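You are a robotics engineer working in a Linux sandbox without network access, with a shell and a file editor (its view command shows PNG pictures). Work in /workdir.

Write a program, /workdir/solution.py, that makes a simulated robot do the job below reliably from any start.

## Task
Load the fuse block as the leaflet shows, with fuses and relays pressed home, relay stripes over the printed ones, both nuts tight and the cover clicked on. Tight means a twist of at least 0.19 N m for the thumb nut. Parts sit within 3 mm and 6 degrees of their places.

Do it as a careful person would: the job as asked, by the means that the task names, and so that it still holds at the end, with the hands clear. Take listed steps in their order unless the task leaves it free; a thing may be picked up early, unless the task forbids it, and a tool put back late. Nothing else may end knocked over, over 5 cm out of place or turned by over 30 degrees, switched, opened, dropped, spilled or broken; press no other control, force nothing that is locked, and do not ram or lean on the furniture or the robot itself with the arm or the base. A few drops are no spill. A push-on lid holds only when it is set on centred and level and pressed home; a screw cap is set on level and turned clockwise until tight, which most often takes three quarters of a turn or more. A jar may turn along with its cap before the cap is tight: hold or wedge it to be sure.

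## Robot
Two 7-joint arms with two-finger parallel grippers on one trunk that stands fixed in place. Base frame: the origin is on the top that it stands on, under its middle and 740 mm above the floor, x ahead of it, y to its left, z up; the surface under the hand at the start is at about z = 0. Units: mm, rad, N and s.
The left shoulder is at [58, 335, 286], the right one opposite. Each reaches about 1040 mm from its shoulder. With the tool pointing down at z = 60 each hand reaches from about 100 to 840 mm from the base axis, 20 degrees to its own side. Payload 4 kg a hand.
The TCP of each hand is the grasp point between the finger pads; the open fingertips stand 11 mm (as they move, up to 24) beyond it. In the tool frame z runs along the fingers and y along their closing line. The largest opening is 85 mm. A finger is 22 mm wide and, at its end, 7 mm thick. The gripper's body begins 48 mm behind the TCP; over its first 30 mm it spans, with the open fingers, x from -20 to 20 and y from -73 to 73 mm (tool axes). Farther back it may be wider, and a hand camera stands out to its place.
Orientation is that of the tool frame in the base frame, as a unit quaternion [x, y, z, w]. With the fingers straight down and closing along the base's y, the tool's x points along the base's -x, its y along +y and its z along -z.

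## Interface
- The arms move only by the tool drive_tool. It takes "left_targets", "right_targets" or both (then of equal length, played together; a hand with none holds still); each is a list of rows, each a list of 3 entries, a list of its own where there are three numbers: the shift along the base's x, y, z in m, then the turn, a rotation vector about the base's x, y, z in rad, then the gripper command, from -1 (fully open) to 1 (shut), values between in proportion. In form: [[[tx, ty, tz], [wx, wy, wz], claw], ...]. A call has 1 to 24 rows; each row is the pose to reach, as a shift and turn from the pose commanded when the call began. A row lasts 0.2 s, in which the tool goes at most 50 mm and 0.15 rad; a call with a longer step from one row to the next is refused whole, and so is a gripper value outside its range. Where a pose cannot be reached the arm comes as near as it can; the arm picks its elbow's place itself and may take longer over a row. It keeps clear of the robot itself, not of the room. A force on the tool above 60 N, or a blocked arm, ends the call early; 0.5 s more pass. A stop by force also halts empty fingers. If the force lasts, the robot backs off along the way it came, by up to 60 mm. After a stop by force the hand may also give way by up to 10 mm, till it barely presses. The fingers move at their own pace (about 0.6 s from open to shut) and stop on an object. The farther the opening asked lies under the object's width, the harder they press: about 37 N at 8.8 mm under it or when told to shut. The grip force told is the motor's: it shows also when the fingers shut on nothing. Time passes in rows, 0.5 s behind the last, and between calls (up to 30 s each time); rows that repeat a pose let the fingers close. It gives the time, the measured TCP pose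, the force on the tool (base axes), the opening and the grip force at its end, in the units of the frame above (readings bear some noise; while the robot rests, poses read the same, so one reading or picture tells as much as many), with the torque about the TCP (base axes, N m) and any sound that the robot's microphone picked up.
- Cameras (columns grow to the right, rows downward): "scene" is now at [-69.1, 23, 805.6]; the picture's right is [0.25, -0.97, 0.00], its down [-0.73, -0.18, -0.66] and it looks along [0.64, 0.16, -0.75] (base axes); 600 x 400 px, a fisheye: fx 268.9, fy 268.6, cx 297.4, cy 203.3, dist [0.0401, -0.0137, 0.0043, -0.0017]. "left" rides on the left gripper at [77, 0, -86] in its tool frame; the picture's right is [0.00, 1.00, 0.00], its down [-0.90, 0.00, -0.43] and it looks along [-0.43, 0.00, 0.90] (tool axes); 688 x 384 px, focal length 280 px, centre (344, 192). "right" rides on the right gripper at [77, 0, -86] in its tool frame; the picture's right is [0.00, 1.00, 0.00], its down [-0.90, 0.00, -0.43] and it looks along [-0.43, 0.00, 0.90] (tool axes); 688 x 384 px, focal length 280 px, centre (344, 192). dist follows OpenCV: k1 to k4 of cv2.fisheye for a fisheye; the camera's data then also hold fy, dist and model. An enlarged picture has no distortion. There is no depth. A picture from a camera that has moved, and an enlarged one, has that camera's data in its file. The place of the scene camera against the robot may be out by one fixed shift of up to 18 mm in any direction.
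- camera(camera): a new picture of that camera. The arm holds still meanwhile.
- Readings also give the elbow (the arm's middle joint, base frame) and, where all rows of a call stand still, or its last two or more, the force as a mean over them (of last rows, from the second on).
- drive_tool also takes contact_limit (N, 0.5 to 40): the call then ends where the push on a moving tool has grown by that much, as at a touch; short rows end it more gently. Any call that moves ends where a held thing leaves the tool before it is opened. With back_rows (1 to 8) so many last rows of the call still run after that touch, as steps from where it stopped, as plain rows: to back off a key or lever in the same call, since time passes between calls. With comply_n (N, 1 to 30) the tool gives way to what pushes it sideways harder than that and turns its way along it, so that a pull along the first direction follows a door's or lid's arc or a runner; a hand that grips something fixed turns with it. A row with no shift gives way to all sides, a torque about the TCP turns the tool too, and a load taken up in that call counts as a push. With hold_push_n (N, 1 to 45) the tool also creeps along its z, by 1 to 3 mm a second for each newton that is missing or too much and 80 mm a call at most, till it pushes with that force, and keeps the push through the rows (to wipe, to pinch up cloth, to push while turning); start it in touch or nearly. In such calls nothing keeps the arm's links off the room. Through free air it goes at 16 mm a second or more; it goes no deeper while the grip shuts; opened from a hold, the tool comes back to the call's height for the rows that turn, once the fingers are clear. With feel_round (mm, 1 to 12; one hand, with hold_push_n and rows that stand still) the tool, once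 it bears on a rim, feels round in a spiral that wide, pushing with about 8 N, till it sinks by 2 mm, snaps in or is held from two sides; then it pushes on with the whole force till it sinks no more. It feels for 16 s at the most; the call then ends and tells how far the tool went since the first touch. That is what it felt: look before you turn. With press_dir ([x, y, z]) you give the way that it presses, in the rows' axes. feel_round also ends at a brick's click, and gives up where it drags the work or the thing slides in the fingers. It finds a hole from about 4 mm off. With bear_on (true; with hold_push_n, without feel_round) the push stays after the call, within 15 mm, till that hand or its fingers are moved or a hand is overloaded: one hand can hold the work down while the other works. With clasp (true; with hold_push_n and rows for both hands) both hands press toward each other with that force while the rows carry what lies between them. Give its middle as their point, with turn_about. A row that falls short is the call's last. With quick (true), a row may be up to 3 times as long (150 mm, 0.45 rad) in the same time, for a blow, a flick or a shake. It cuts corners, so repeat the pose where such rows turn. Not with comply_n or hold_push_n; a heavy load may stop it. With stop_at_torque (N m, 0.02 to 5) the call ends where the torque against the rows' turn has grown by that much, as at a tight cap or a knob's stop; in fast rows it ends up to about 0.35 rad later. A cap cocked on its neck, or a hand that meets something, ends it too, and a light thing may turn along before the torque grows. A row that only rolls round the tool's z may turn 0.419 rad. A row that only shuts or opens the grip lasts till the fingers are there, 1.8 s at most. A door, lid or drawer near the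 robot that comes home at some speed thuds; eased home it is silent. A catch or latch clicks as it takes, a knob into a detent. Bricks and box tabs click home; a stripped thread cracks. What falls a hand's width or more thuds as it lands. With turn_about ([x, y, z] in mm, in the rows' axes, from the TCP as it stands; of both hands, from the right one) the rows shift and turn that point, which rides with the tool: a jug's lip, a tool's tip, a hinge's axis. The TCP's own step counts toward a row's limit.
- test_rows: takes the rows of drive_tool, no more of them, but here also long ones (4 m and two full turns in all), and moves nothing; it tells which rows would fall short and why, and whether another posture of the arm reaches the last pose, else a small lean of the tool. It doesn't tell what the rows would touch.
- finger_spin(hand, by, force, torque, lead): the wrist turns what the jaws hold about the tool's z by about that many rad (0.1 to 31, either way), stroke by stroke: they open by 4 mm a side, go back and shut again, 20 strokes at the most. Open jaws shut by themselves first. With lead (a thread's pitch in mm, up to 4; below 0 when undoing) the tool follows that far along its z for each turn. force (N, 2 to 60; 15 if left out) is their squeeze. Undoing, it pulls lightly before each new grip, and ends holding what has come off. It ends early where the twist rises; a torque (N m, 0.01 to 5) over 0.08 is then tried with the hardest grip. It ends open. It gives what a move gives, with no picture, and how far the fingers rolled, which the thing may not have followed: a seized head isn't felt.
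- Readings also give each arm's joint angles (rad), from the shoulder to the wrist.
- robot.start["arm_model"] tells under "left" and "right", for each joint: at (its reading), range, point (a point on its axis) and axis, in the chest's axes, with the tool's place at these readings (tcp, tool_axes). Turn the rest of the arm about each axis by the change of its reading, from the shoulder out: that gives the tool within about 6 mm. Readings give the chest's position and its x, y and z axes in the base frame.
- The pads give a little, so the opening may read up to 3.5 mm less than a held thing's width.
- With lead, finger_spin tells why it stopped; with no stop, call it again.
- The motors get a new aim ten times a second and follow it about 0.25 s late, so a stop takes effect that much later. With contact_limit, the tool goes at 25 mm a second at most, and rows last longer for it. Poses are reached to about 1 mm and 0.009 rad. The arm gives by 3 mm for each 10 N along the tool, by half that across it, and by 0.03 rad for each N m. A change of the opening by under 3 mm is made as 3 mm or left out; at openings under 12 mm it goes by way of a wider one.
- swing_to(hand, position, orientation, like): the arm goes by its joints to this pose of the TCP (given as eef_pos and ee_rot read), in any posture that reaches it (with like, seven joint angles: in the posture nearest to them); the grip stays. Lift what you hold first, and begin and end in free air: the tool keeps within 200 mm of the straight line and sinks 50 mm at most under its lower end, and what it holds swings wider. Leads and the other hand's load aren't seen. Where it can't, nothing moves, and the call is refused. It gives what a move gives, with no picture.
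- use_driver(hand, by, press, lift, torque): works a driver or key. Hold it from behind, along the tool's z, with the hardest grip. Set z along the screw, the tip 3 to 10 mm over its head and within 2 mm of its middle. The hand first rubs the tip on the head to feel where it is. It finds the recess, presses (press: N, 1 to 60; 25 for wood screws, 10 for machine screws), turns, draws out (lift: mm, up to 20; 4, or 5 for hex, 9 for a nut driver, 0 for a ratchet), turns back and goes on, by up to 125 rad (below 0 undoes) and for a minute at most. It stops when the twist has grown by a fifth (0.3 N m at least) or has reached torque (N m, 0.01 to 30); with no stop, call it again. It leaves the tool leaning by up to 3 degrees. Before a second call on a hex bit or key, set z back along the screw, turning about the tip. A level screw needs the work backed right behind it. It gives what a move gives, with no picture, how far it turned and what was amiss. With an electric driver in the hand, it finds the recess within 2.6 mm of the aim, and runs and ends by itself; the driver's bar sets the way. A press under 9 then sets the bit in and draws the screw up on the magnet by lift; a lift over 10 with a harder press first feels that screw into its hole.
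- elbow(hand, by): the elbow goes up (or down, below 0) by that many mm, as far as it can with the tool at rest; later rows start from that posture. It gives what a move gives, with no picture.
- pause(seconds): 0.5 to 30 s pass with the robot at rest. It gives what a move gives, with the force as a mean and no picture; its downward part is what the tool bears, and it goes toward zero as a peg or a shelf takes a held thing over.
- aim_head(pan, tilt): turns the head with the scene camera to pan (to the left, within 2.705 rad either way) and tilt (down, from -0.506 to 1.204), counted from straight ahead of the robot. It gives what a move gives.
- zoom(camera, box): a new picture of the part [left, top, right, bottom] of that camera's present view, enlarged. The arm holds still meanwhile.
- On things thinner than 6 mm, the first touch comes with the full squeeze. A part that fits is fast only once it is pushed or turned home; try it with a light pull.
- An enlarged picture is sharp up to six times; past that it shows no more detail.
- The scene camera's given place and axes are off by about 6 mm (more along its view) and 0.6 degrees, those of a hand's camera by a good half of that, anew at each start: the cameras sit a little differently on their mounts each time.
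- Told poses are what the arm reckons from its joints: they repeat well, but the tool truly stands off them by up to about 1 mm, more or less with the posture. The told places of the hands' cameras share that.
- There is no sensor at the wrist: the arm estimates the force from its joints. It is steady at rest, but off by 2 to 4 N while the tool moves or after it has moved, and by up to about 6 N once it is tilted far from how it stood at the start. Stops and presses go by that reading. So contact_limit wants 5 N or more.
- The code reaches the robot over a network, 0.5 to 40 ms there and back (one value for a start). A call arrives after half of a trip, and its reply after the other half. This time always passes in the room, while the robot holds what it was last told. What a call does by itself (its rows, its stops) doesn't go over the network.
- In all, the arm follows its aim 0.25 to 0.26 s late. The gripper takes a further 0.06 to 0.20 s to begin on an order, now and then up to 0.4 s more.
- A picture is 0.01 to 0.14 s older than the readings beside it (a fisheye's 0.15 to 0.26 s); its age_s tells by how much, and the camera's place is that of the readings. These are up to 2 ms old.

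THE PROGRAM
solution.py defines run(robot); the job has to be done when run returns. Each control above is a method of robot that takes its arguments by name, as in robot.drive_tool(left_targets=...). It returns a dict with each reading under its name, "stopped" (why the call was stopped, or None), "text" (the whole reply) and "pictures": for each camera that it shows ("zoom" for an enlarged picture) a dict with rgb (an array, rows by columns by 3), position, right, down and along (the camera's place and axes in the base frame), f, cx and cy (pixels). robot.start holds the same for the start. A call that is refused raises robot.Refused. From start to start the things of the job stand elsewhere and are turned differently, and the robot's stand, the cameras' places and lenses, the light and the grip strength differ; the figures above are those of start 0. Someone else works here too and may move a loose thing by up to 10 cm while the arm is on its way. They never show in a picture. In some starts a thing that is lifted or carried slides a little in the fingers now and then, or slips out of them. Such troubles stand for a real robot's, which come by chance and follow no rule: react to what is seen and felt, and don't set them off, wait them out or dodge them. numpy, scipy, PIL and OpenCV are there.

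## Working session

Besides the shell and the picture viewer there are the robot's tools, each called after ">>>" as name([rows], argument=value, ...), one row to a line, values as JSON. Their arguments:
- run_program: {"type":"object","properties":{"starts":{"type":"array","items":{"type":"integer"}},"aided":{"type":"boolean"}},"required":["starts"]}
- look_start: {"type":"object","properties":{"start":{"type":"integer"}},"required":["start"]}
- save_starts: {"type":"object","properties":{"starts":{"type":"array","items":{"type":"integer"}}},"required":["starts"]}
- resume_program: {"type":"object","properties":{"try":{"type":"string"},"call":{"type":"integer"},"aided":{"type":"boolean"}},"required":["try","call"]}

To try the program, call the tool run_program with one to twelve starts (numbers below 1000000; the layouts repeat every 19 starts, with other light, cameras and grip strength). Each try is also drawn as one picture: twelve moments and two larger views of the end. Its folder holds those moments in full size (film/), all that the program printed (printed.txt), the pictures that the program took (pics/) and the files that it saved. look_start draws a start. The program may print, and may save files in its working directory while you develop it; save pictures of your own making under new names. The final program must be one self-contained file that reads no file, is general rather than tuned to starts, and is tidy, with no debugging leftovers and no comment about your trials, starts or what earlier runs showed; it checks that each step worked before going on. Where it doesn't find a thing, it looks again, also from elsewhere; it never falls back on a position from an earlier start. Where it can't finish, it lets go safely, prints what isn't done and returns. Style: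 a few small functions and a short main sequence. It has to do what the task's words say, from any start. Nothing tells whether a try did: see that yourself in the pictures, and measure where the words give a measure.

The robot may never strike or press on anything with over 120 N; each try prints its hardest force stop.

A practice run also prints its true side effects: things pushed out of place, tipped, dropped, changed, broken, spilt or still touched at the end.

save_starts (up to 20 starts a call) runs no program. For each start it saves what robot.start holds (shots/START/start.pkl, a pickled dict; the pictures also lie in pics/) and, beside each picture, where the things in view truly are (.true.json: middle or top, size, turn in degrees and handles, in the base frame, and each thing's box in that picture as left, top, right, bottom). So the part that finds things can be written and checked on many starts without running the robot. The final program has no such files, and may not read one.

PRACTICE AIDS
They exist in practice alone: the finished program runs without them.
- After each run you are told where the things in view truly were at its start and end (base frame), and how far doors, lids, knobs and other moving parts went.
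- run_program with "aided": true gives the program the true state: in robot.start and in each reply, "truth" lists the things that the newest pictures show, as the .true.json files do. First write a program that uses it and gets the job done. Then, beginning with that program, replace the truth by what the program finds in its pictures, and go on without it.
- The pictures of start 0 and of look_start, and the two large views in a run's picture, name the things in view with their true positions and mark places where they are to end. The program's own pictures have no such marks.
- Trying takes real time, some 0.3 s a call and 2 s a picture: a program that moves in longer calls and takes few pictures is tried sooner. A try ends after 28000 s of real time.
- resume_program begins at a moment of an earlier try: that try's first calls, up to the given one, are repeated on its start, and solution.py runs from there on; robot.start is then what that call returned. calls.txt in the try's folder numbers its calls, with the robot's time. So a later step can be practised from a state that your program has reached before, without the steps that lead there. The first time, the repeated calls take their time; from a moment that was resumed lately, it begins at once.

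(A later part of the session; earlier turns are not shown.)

```bash
cd /workdir; cat dev/hooks.py dev/y1.py dev/y6.py dev/off.py dev/log.py dev/res.py dev/ed.py dev/common.py dev/m.sh; ls runs | tail -30
```

```text
# ---- development hooks
import time as _time
np.set_printoptions(precision=2, suppress=True, linewidth=250)
_S={'n':0,'calls':0,'truth':None,'t':0,'k':0}
_LOG=open('log.txt','w')
def note(*a):
    print('[%d|%.0f]'%(_S['calls'],_S['t']),*[round(x,2) if isinstance(x,float) else x for x in a],file=_LOG,flush=True)
_print=print
def print(*a,**k):
    _print(*a,**k)
    if 'file' not in k: note('PRINT',*a)
def note_call(arm,control,reply):
    _S['t']=reply.get('time_s',_S['t'])
    if 'truth' in reply: _S['truth']=reply['truth']
    extra=[l for l in reply['text'].splitlines() if not l.split(':')[0].startswith(('left_','right_','chest','head','time_s','truth','left joints','right joints','stops so far'))]
    if control!='zoom' and (reply['stopped'] or any(extra)): note('  call',arm.name,control,' | '.join(extra).replace('the force on the tool changed by as much as was asked; the commanded pose now lies on the row\'s line, as far along as the tool got','CONTACT')[:260])
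def _save(tag,im):
    _S['n']+=1; name='d%03d_%s.jpg'%(_S['n'],tag.replace(' ','')); cv2.imwrite(name,np.clip(im,0,255).astype(np.uint8)[:,:,::-1]); return name[:4]
def _overlay(view,solids,pose,screens=()):
    im=np.clip(view.rgb,0,255).astype(np.uint8)
    try: p,n,o=edge_points(solids,pose,view,screens,1.5)
    except ValueError: return im
    for a in view.project(p): cv2.circle(im,tuple((a*16).astype(int).tolist()),14,(255,0,255),-1,cv2.LINE_AA,4)
    return im
def _short(x):
    return np.append(x[:3,3],np.degrees(rotation_between(np.eye(4),x))).round(1) if getattr(x,'shape',0)==(4,4) else x
def note_fit(tag,kind,pose,view,q,*more,screens=()):
    note(tag,_save(tag,_overlay(view,kind.solids,pose,screens)),'q',float(q),'at',place(pose,kind.middle).round(1),'up',upward(pose),*[_short(m) for m in more])
def note_block(bench,pose,view,q,screens):
    note('block',_save('block',_overlay(view,BLOCK,pose,screens)),'q',float(q),_short(inverse(bench.block)@pose))
def note_survey(bench,views):
    t=bench.top; im=t.rgb*(.35+.65*t.seen[...,None]); note('survey',_save('survey',np.rot90(im)[:,::-1]),_short(bench.block),'cpu',_time.process_time())
def note_plan(step,plan):
    note('PLAN',step.name,plan.arm.name,'w',plan.grip.width,'m',plan.margin,'z',(plan.pose@plan.grip.tool)[:3,2],'landing',None if plan.landing is None else (plan.landing[:3,3].round(),upward(plan.landing)))
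class _Count:
    def __init__(s,r): s._r=r
    def __getattr__(s,k):
        f=getattr(s._r,k)
        if k in('start','Refused'): return f
        def g(**a):
            _S['calls']+=1; return f(**a)
        return g
_run=run
def run(robot): _run(_Count(robot))
def complete(bench,stage):
    for step in stage:
        for tol in (15,15,15,40,100):
            try:
                if attempt(bench,step,tol): bench.seated.append(step); break
            except Trouble as t:
                print(step.name,str(t)[:70]); let_go(bench)
                if 'not in sight' in str(t): return False
    return True
def run(robot):
    R=_resume(robot); b=Bench(R); R.aim_head(pan=2.0,tilt=-.3); R.camera(camera='scene')
    arm=min(b.arms,key=lambda a:a.opening); other=arm.other
    def tr():
        t=_S['truth']; return [(x['yaw'],x['centre']) for x in t if x['name']=='thumb nut' and x['centre'][2]>25],[x['yaw'] for x in t if x['name']=='fuse block']
    def mom(): arm.call('pause',seconds=.6); return arm.reading('moment')[2]
    arm.grip(35); low=arm.pose; arm.line(shift(z=30)@arm.aim); other.call('camera',camera=other.name); arm.call('camera',camera=arm.name)
    def seatnow():
        t=[x for x in _S['truth'] if x['name']=='fuse block'][0]; b.block=shift(*t['centre'][:2])@spin(t['yaw'])
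        s=b.block@STAGES[3][1].seat; s[:2,3]=low[:2,3]; return s
    step=STAGES[3][1]; seat=seatnow(); flip=np.sign((inverse(b.block)@arm.pose)[0,0])*np.sign(pinch(NUT,Z,Y,1).tool[0,0]); grip=pinch(NUT,Z,Y,flip)
    seat[:3,3]=(low@inverse(grip.tool)@shift(-3))[:3,3]*(1,1,0)+(0,0,36)
    def tool(a,l=0): return seat@spin(a)@shift(3,0,l-4)@grip.tool
    print('start',tr(),low[:3,3],tool(0)[:3,3])
    def stroke(tag,push,angles):
        arm.line(tool(26),step=6,swing=.14); arm.grip(14); m0=mom(); arm.line(tool(26,-push)); ms=[mom()]; ys=[tr()[0][0][0]]
        for a in angles: arm.line(tool(a,-push),swing=.07,rest=1); ms.append(mom()); ys.append(tr()[0][0][0])
        f=arm.reading('ft_force'); ff=arm.reading('finger_force'); arm.grip(35); print(tag,'M0',m0,np.array(ms),'open',mom(),'F',f,ff,'nut',ys,tr())
    for _ in range(2): stroke('push6',6,(22,18,12,0,-20))
    stroke('push0',0,(22,18,12))
    p=place(b.block,(-92,10,20)); out=-b.block[:3,0]; z=-Z*np.cos(.6)-out*np.sin(.6)
    for x in (out,-out,np.cross(Z,out),-np.cross(Z,out)):
        pose=frame(p-z*(fingertip(0)+12),z,x)
        if other.posture(pose,hand_balls(0),arm.joints) is not None: break
    else: return print('no holder')
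    other.grip(0); other.travel(pose); other.play([other.aim]*6,hold_push_n=25,press_dir=[0,0,-1],bear_on=True); print('holder',other.reading('ft_force'),other.pose[:3,3]-pose[:3,3])
    for _ in range(2): stroke('held0',0,(22,18,12,0,-20))
    print('holder',other.reading('ft_force'))
    for tq in (.19,.3,.5):
        arm.line(tool(20),step=6,swing=.14); r=arm.call('finger_spin',hand=arm.name,by=.7,force=60,torque=tq,lead=1); arm.aim=arm.pose
        print('spin',tq,[l for l in r['text'].splitlines() if not l.startswith(('left','right','chest','head','time','truth'))],tr())
        arm.grip(35)
import sys,pickle,re; sys.path.insert(0,'/workdir/dev')
from common import *
import builtins
exec(source(dev=True))
def note(*a): print(*[round(x,2) if isinstance(x,float) else x for x in a])
def note_survey(*a): pass
def note_call(*a): pass
def note_plan(*a): pass
def note_block(*a): pass
def note_fit(tag,kind,pose,view,q,*more,screens=()): print(tag,'q',round(q,2),place(pose,kind.middle).round(1),upward(pose),*more)
def rundir(r): return sorted(glob.glob('/workdir/runs/%s*'%r))[0]
def callpics(r):
    """call number -> picture path"""
    d=rundir(r); calls=[l.split() for l in open(d+'/calls.txt')]; nums=[int(c[0]) for c in calls if c[-1] in('zoom','camera')]
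    fs=sorted([f for f in glob.glob(d+'/pics/*.png') if not os.path.basename(f).startswith('000')],key=lambda f:int(os.path.basename(f).split('_')[0]))
    assert len(fs)==len(nums),(len(fs),len(nums)); return dict(zip(nums,fs))
class Fake:
    class Refused(Exception): pass
    def __init__(s,r):
        s.dir=rundir(r); s.layout=int(s.dir.split('start')[-1])%19
        s.start=pickle.load(open('/workdir/shots/%d/start.pkl'%s.layout,'rb')); s.pics=callpics(r); s.queue=[]
        s.start['pictures']={n:pic(s.dir+'/pics/000_%s.png'%n) for n in('scene','left','right')}
    def aim_head(s,**k): pass
    def camera(s,**k): return {'pictures':{'scene':pic(s.pics[2])}}
    def zoom(s,**k):
        p=pic(s.pics[s.queue.pop(0)]); p['position']=np.array(p['position']); return {'pictures':{'zoom':p}}
def put(arm,joints,opening=85.):
    p=arm.kinematics.forward(joints)[0]; n=arm.name
    arm.readings.update({n+'_eef_pos':p[:3,3],n+'_ee_rot':Rotation.from_matrix(p[:3,:3]).as_quat(),n+'_joint angles':joints,n+'_opening':opening}); arm.aim=p
ALL=[s for st in STAGES for s in st]
def bench_at(r,call,seated=0):
    f=Fake(r); b=Bench(f); b.park=lambda:None
    for a in b.arms: put(a,a.parked)
    L=open(f.dir+'/log.txt').read()
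    m=re.search(r'calibrated .*\] \[([^\]]*)\]\n',L); b.offset=np.array(m.group(1).split(),float)
    m=re.search(r'\[%d\|\d+\] survey d\d+ \[([^\]]*)\]'%call,L); v=np.array(m.group(1).split(),float); b.block=shift(*v[:3])@spin(v[5])
    b.seated=ALL[:seated] if isinstance(seated,int) else [ALL[i] for i in seated]
    k=max(k for k in f.pics if k<=call and k-1 in f.pics); f.queue=[k-1,k]; b.survey()
    f.later=sorted(j for j in f.pics if j>k)
    return f,b
def sighting_at(f,b,kind,n,point):
    """examine with the n-th picture after the survey"""
    p=pic(f.pics[f.later[n]]); arm=b.arms[0]
    best=min(b.arms,key=lambda a:abs(length(np.array(point)-a.kinematics.foot)-380))
    v=View(p,best.gains); tool=v.told@inverse(CAMERA); j=best.kinematics.solve(tool)
    if j is not None: put(best,j)
    g=globals(); old=g['look_at']; g['look_at']=lambda *a:(best,v)
    try: return examine(b,kind,np.array(point,float))
    finally: g['look_at']=old
#!/usr/bin/env python3
# log.py run from_call to_call [all]
import sys,glob,re
r=sorted(glob.glob('/workdir/runs/%s*'%sys.argv[1]))[0]; a,b=int(sys.argv[2]),int(sys.argv[3]); prev=None
L=open(r+'/log.txt').read().splitlines()
for i,l in enumerate(L):
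    m=re.match(r'\[(\d+)\|',l)
    if not m or not a<=int(m.group(1))<=b: continue
    if len(sys.argv)<5:
        if ' sink ' in l and i+1<len(L) and (' sink ' in L[i+1] or 'heard' in L[i+1]): continue
        if any(k in l for k in ('survey','spots','calibration v')): continue
    print(re.sub(r'\|\d+\]',']',re.sub(r' +',' ',l))[:150])
# python3 dev/res.py layout extra.py : solution for resume_program, with the start's arm model embedded
import sys,pickle,subprocess,numpy as np
s=pickle.load(open('/workdir/shots/%s/start.pkl'%sys.argv[1],'rb'))
def plain(x): return {k:plain(v) for k,v in x.items()} if isinstance(x,dict) else np.asarray(x).tolist()
d={k:plain(s[k]) for k in('arm_model','chest position','chest axes')}
open('/workdir/dev/_emb.py','w').write('''
_EMB=%r
def _resume(robot):
    robot.start.update(_EMB); g=np.full((20,20,3),(103,125,104),np.uint8); robot.start['pictures']={n:{'rgb':g} for n in('left','right','scene')}
    return _Count(robot)
'''%d)
subprocess.run(['/workdir/dev/mk.sh','_emb.py,'+sys.argv[2]])
def sub(f,a,b):
    import glob
    f=glob.glob('/workdir/src/%s*'%f)[0] if '/' not in f else '/workdir/'+f
    s=open(f).read(); assert s.count(a)==1,(f,a,s.count(a)); open(f,'w').write(s.replace(a,b))
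def between(f,a,b,new):
    import glob
    f=glob.glob('/workdir/src/%s*'%f)[0] if '/' not in f else '/workdir/'+f
    s=open(f).read(); assert s.count(a)==1,(f,a,s.count(a)); i=s.index(a); j=s.index(b,i+1) if b else len(s); open(f,'w').write(s[:i]+new+s[j:])
import glob, json, sys, os, time
import numpy as np, cv2
np.set_printoptions(precision=2, suppress=True, linewidth=200)
def source(upto=99,dev=False):
    s=''.join(open(f).read() for f in sorted(glob.glob('/workdir/src/*.py')) if int(os.path.basename(f)[:2])<=upto)
    return s if dev else ''.join(l for l in s.splitlines(True) if not l.rstrip().endswith('#dev'))
def pic(path):
    d=json.load(open(path[:-4]+'.json')); d['rgb']=cv2.imread(path)[:,:,::-1].copy(); return d
def save(path,im): cv2.imwrite(path,np.clip(im,0,255).astype(np.uint8)[:,:,::-1])
def tile(ims,cols):
    h=max(i.shape[0] for i in ims); w=max(i.shape[1] for i in ims); W=np.zeros((h*((len(ims)+cols-1)//cols),w*cols,3),np.uint8)
    for j,i in enumerate(ims): W[(j//cols)*h:(j//cols)*h+i.shape[0],(j%cols)*w:(j%cols)*w+i.shape[1]]=np.clip(i,0,255)
    return W
DATA=sorted(glob.glob('/workdir/runs/011_*')+glob.glob('/workdir/runs/012_*'))
#!/bin/bash
# m.sh run cols scale n1 n2 ...
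cd /workdir; r=$(ls -d runs/$1* | head -1); c=$2; s=$3; shift 3; fs=""; for n in "$@"; do fs="$fs $(ls $r/d$(printf %03d $((10#$n)))_*)"; done; python3 dev/mont.py pics/m.png $c $s $fs
012_start2
012_start3
012_start7
012_start9
013_start0
014_start0
015_start0
016_start0
017_start0
018_start0
019_start0
020_start0
021_start0
022_start0
023_start4
024_start0
025_start0
026_start0
027_start1
027_start3
027_start6
028_start1
028_start3
028_start6
028_start7
029_start1
030_start1
030_start7
031_start1
032_start1
```

```bash
cd /workdir; cat runs/032_start1/printed.txt | cut -c1-330; echo; cat runs/031_start1/printed.txt | cut -c1-300 | head -40; python3 dev/log.py 028_start7 1300 2000 | tail -120
```

```text
start ([(-120.0, [357.0, -145.0, 37.0])], [-88.0]) [ 356.3 -147.4   58.9] [ 356.9  -147.35   59.97]
push6 M0 -0.15 [-0.08 -0.14  0.    0.08  0.02  0.13] open -0.04 F [0.3 0.6 1.6] 22.8 nut [-120.0, -124.0, -124.0, -125.0, -125.0, -129.0] ([(-129.0, [357.0, -145.0, 37.0])], [-88.0])
push6 M0 -0.04 [ 0.06  0.04  0.1   0.09  0.1  -0.32] open -0.02 F [ 0.8 -0.6  3.8] 23.3 nut [-129.0, -130.0, -131.0, -131.0, -132.0, -132.0] ([(-132.0, [357.0, -145.0, 37.0])], [-88.0])
push0 M0 -0.21 [-0.17  0.09 -0.04  0.  ] open -0.04 F [-0.8 -2.4  0.4] 24.2 nut [-131.0, -132.0, -135.0, -140.0] ([(-140.0, [357.0, -145.0, 37.0])], [-95.0])
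holder [ 0.4  4.  25.2] [-0.47  0.4   2.21]
held0 M0 -0.14 [-0.11 -0.29 -0.22  0.14 -0.05 -0.28] open -0.25 F [-1.2  0.   0.5] 25.5 nut [-140.0, -140.0, -140.0, -140.0, -140.0, -140.0] ([(-140.0, [357.0, -145.0, 37.0])], [-95.0])
held0 M0 -0.2 [-0.22 -0.22 -0.2   0.12 -0.01 -0.21] open -0.16 F [-0.9  0.   0.7] 25.3 nut [-140.0, -140.0, -140.0, -140.0, -141.0, -141.0] ([(-141.0, [357.0, -146.0, 37.0])], [-95.0])
holder [ 0.6  4.1 24.8]
spin 0.19 ['fingers rolled: 0.035', 'strokes: 2', 'stopped: the twist at the wrist rose to the torque asked for'] ([(-140.0, [357.0, -145.0, 37.0])], [-95.0])
spin 0.3 ['fingers rolled: 0.035', 'strokes: 2', 'stopped: the twist at the wrist rose to the torque asked for'] ([(-140.0, [357.0, -146.0, 37.0])], [-95.0])
spin 0.5 ['fingers rolled: 0.698', 'strokes: 2'] ([(-141.0, [357.0, -146.0, 37.0])], [-95.0])

0 0 M -0.11 -0.13 F [1.0, -1.0, 0.0] w 24.1 [-88.0, 77.0] []
-5 0 M -0.07 -0.05 F [-1.0, -2.0, 13.0] w 24.1 [-88.0, 77.0] []
0 -3 M 0.09 0.03 F [-1.0, -2.0, 13.0] w 24.1 [-88.0, 77.0] []
0 -3 M 0.07 -0.02 F [-1.0, -2.0, 12.0] w 24.1 [-88.0, 77.0] []
0 -3 M 0.08 0.05 F [-2.0, -2.0, 13.0] w 24.4 [-88.0, 77.0] []
0 -4 M 0.21 0.05 F [-2.0, -2.0, 10.0] w 24.4 [-88.0, 77.0] []
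0 -5 M 0.17 0.11 F [-0.0, -0.0, 9.0] w 24.8 [-88.0, 77.0] []
0 -6 M 0.13 0.08 F [-3.0, -1.0, 8.0] w 24.4 [-88.0, 77.0] []
0 0 M -0.1 -0.09 F [-0.0, 1.0, 0.0] w 34.6 [-88.0, 77.0] []
5 24 M -0.16 -0.16 F [-1.0, -0.0, 1.0] w 34.6 [-88.0, 77.0] []
0 0 M -0.22 -0.15 F [-2.0, -0.0, 2.0] w 26.1 [-88.0, 77.0] []
0 -2 M -0.05 -0.1 F [-1.0, -0.0, 1.0] w 26.1 [-88.0, 77.0] []
0 -2 M -0.12 -0.16 F [-1.0, -1.0, 0.0] w 25.7 [-88.0, 77.0] []
0 -3 M -0.17 -0.18 F [1.0, 0.0, 0.0] w 25.7 [-88.0, 77.0] []
0 -4 M -0.24 -0.23 F [-1.0, 0.0, 3.0] w 25.1 [-88.0, 77.0] []
0 -5 M -0.37 -0.37 F [-0.0, 1.0, 0.0] w 24.4 [-88.0, 77.0] []
0 -8 M 0.03 0.02 F [-1.0, 1.0, 1.0] w 24.1 [-90.0, 77.0] []
0 0 M 0.0 0.0 F [1.0, 1.0, 0.0] w 35.3 [-91.0, 77.0] []
[1500] twist 12 -0.27 -0.12 [0.6 0.3 0.6] stopped in row 4 (left hand): the torque grew by the amount asked; the commanded pose is now the measured on
[1501] probe 9 -0.09 [-1.8 0.9 9.9]
[1502] probe 6 -0.12 [-2.3 2.3 10.7]
[1503] probe 3 -0.14 [-1.7 1.4 10.8]
[1504] probe 0 -0.11 [-1.6 3.5 10.8]
[1510] twist -26 -0.17 -0.01 [0.1 3.9 9. ] None
[1511] probe -29 0.04 [-2.5 2.7 8.1]
[1512] probe -32 -0.06 [-2.8 3.3 7.5]
[1518] twist -26 -0.05 -0.1 [-1.5 3.6 9.8] None
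[1524] twist -26 -0.16 -0.1 [-4.6 2.6 10.7] None
[1528] block d158 q 0.93 [ 0.7 0.1 0.1 0.3 0.4 -0.2]
[1533] twist -26 -0.1 -0.05 [-1. 3.9 7.8] None
[1539] twist -26 -0.07 -0.13 [-1.5 2.6 8.7] None
[1545] twist -26 -0.17 -0.21 [-0.8 2.8 7.8] None
[1551] twist -26 -0.23 -0.05 [1.1 2. 6.6] None
[1552] probe -29 -0.09 [-0.7 3. 6.3]
[1558] call left drive_tool stopped in row 7 (left hand): the torque grew by the amount asked; the commanded pose is now the measured one
[1558] twist 3 -0.15 -0.16 [ 1.1 0.9 -0.7] stopped in row 7 (left hand): the torque grew by the amount asked; the commanded pose is now the measured o
[1559] probe 0 0.02 [0.7 1.6 7.6]
[1560] probe -3 0.09 [-0.2 2.4 6.7]
[1561] probe -6 0.18 [-0.6 3.2 6.3]
[1562] probe -9 0.08 [1.1 1.5 8.6]
[1568] call left drive_tool stopped in row 2 (left hand): the torque grew by the amount asked; the commanded pose is now the measured one
[1568] twist 24 -0.07 -0.13 [-0.7 0.6 -1.3] stopped in row 2 (left hand): the torque grew by the amount asked; the commanded pose is now the measured 
[1569] probe 21 0.02 [-2.3 3.7 7.8]
[1570] probe 18 0.12 [-2.6 1.5 6.2]
[1571] probe 15 0.06 [-2.1 2.4 7.1]
[1572] probe 12 -0.01 [-2.8 2.6 7.8]
[1576] block d159 q 0.84 [-1.8 -0.3 0.5 0.2 0.4 -0.3]
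[1581] call left drive_tool stopped in row 3 (left hand): the torque grew by the amount asked; the commanded pose is now the measured one
[1581] twist 17 -0.03 -0.34 [0.6 1. 0.4] stopped in row 3 (left hand): the torque grew by the amount asked; the commanded pose is now the measured one
[1582] probe 14 0.06 [0.2 3.9 8.5]
[1583] probe 11 -0.03 [-0.7 2.8 9.9]
[1584] probe 8 -0.02 [0.7 1.5 7.1]
[1585] probe 5 -0.07 [-0.4 1.8 5.5]
[1591] call left drive_tool stopped in row 11 (left hand): the torque grew by the amount asked; the commanded pose is now the measured one
[1591] twist -10 0.0 -0.13 [-0.6 3. 0.7] stopped in row 11 (left hand): the torque grew by the amount asked; the commanded pose is now the measured on
[1592] probe -13 0.31 [-3.2 -0.6 2.5]
[1593] probe -16 0.07 [-4. 0.4 6.3]
[1594] probe -19 0.1 [-2.9 0.8 5.6]
[1595] probe -22 0.28 [-2.9 0.6 4.6]
[1601] call left drive_tool stopped in row 11 (left hand): the held thing left the tool; the commanded pose is now the measured one
[1601] twist -16 0.04 -0.03 [ 0.5 0.1 -0.1] stopped in row 11 (left hand): the held thing left the tool; the commanded pose is now the measured one
[1602] probe -19 0.05 [-3.8 -2.7 1.2]
[1603] probe -22 -0.01 [-2.9 -1.3 0.9]
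[1604] probe -25 -0.17 [-2.4 -1.7 -0.8]
[1608] PRINT nut 2 the fingers missed the part
[1620] block d161 q 0.78 [-0.2 -1.2 1.5 0.2 0.3 0.3]
[1620] seated d162 q 0.78 at [ 359. -119.5 37.3] up [0. 0. 1.] [ 0. 0. -6.7 0. 0. 0. ]
[1622] block d163 q 0.83 [0. 0. 0.5 0.2 0.4 0.1]
[1627] call left drive_tool stopped in row 2 (left hand): the torque grew by the amount asked; the commanded pose is now the measured one
[1627] twist 26 0.13 0.01 [ 0.3 -0.4 -1.8] stopped in row 2 (left hand): the torque grew by the amount asked; the commanded pose is now the measured o
[1628] probe 23 0.16 [-2.2 3.3 10. ]
[1629] probe 20 0.26 [-1.4 2. 7.8]
[1630] probe 17 0.17 [-1.2 2.6 7.9]
[1631] probe 14 0.08 [-1.3 1.2 7.4]
[1637] call left drive_tool stopped in row 2 (left hand): the torque grew by the amount asked; the commanded pose is now the measured one
[1637] twist 26 -0.01 0.07 [-1.2 0.4 0.2] stopped in row 2 (left hand): the torque grew by the amount asked; the commanded pose is now the measured on
[1638] probe 23 0.11 [-2.7 2.2 10.2]
[1639] probe 20 0.07 [-2.1 2.6 9.9]
[1640] probe 17 0.19 [-2.4 3.2 10.6]
[1641] probe 14 0.24 [-2.6 1.3 6.8]
[1647] call left drive_tool stopped in row 2 (left hand): the torque grew by the amount asked; the commanded pose is now the measured one
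[1647] twist 25 0.04 0.05 [ 0.6 0.6 -0.8] stopped in row 2 (left hand): the torque grew by the amount asked; the commanded pose is now the measured on
[1648] probe 22 0.21 [-3. 5. 9.9]
[1649] probe 19 0.11 [-3.7 4. 10.4]
[1650] probe 16 0.21 [-1.8 2.6 9.4]
[1651] probe 13 0.1 [-3.2 3.3 9.6]
[1657] call left drive_tool stopped in row 2 (left hand): the torque grew by the amount asked; the commanded pose is now the measured one
[1657] twist 25 -0.09 -0.13 [-0.6 -0.5 -0.5] stopped in row 2 (left hand): the torque grew by the amount asked; the commanded pose is now the measured
[1658] probe 22 0.26 [-1.9 2.6 8.4]
[1664] call left drive_tool stopped in row 2 (left hand): the torque grew by the amount asked; the commanded pose is now the measured one
[1664] twist 24 -0.06 -0.12 [ 0.1 1. -0.3] stopped in row 2 (left hand): the torque grew by the amount asked; the commanded pose is now the measured o
[1665] probe 21 0.28 [-1.2 2. 8.8]
[1669] block d164 q 0.83 [-3.5 -0.5 -0.2 -0.1 0.1 -1.5]
[1669] seated d165 q 0.83 at [ 356.3 -116.9 37. ] up [0. 0. 1.] [ 0. -0. -6.6 -0. 0. 0. ]
[1678] examine d167 q 0.23 at [ 592.1 -268.4 6. ] up [1. 0. 0.] 343.38 0.7962498 0
[1681] examine d168 q 0.26 at [ 549.7 -268.3 6. ] up [1. 0. 0.] 339.28 0.7632741 0
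[1684] examine d169 q 0.32 at [ 517.4 -246.8 9. ] up [0. 1. 0.] 69.12 0.2138511 0
[1692] examine d170 q 0.24 at [ 35.2 629.4 14.9] up [1. 0. 0.] 255.01 0.54524684 9
[1695] examine d171 q 0.14 at [ -3.9 639.7 27.5] up [1. 0. 0.] 394.64 0.69149774 22
[1699] examine d172 q 0.42 at [367.3 656.3 47.1] up [0. 0. 1.] 51.49 0.19879636 22
[1715] examine d173 q 0.08 at [631.5 153.3 15.2] up [1. 0. 0.] 18.23 0.038781922 9
[1718] examine d174 q 0.56 at [538.7 144.7 9. ] up [0. 1. 0.] 23.41 0.072898485 0
[1723] examine d175 q 0.39 at [ 517.4 -233.4 9. ] up [0. 1. 0.] 38.2 0.11698382 0
[1729] PRINT fuse puller no clear way
[1739] examine d177 q 0.22 at [ 589.6 -266.8 28.5] up [1. 0. 0.] 430.12 0.807733 22
[1742] examine d178 q 0.26 at [ 515.5 -246.6 9. ] up [0. 1. 0.] 66.45 0.19806531 0
[1745] examine d179 q 0.3 at [ 558.9 -248.5 28.4] up [1. 0. 0.] 404.04 0.73528594 22
[1754] examine d180 q 0.09 at [ 2.2 643.4 28. ] up [1. 0. 0.] 401.29 0.6956551 22
[1758] examine d181 q 0.62 at [366.8 656.7 34. ] up [0. 0. 1.] 76.29 0.33491027 9
[1761] examine d182 q 0.0 at [-24. 618.5 6. ] up [1. 0. 0.] 197.79 0.42272678 0
[1764] examine d183 q 0.0 at [ 3. 605. 6.] up [1. 0. 0.] 145.76 0.31810743 0
[1781] examine d184 q 0.21 at [641.2 157.1 9. ] up [0. 1. 0.] 8.84 0.027981834 0
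[1784] examine d185 q 0.46 at [541.6 146.5 9. ] up [0. 1. 0.] 56.1 0.16917941 0
[1787] examine d186 q 0.46 at [556.6 152.6 9. ] up [0. 1. 0.] 102.37 0.30323607 0
[1790] PRINT fuse puller no clear way
[1800] examine d188 q 0.22 at [ 586.4 -265.6 28.4] up [1. 0. 0.] 427.66 0.80312616 22
[1803] examine d189 q 0.82 at [ 484.8 -215.2 25.5] up [0. 0. 1.] 113.28 0.4442355 0
[1803] PLAN fuse puller right w 18.0 m 6 z [-0. -0. -1.] landing None
[1806] pick d190 q 0.69 at [ 485.1 -215. 25.4] up [0. 0. 1.] 1 [-0. -0. 1.]
[1813] block d191 q 0.94 [-0.7 2.1 0.1 0.1 -0.3 -0. ]
[1813] in hand d192 q 0.55 at [ 295.5 -118.2 83.5] up [0. 0. 1.] [-1.3 -1.2 0.2 -0.5 0.5 0. ]
[1816] call right drive_tool stopped in row 16 (right hand): CONTACT
[1816] touch -0.53 [-0.48 -0.43 -0.53] [0. 0.1 0. ]
[1816] pressed 0 [-0.78 -1.66 -0.72] [0. 0.1 0. ]
[1819] block d193 q 0.98 [ 0.1 -0.1 -0.3 0.1 0. -0.1]
[1819] seated d194 q 0.85 at [ 296.8 -116.8 30.8] up [0. 0. 1.] [-0. 0.1 -1.8 -0. -0. -0. ]
[1829] examine d196 q 0.87 at [463.1 -49.2 15. ] up [0. 0. 1.] 2681.49 0.5436819 0
[1829] PLAN cover right w 41.0 m 6 z [ 0. -0. -1.] landing None
[1832] pick d197 q 0.88 at [463.1 -48.8 15.2] up [0. 0. 1.] 1 [-0. 0. 1.]
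[1839] block d198 q 0.78 [-0.7 1.5 0.7 0. 0.2 -0.3]
[1839] in hand d199 q 0.81 at [305.4 -7.3 73.1] up [0. 0. 1.] [ 0.3 -1.2 -0.4 -0.1 0.2 -0. ]
[1842] call right drive_tool stopped in row 12 (right hand): CONTACT
[1842] touch 0.77 [0.48 0.07 0.77] [-1.2 0. 1.2]
[1843] call right drive_tool heard: snap
[1843] pressed True [ 0.41 -0.77 -0.26] [-4. -4.8 23.8]
[1846] block d200 q 0.89 [-0.3 0.2 0. -0.2 0.3 0.3]
[1846] seated d201 q 0.86 at [306.4 -7. 36. ] up [0. 0. 1.] [ 0. 0.3 0.2 -0.1 -0. -0.2]
[1852] PRINT The fuse block is loaded.
```

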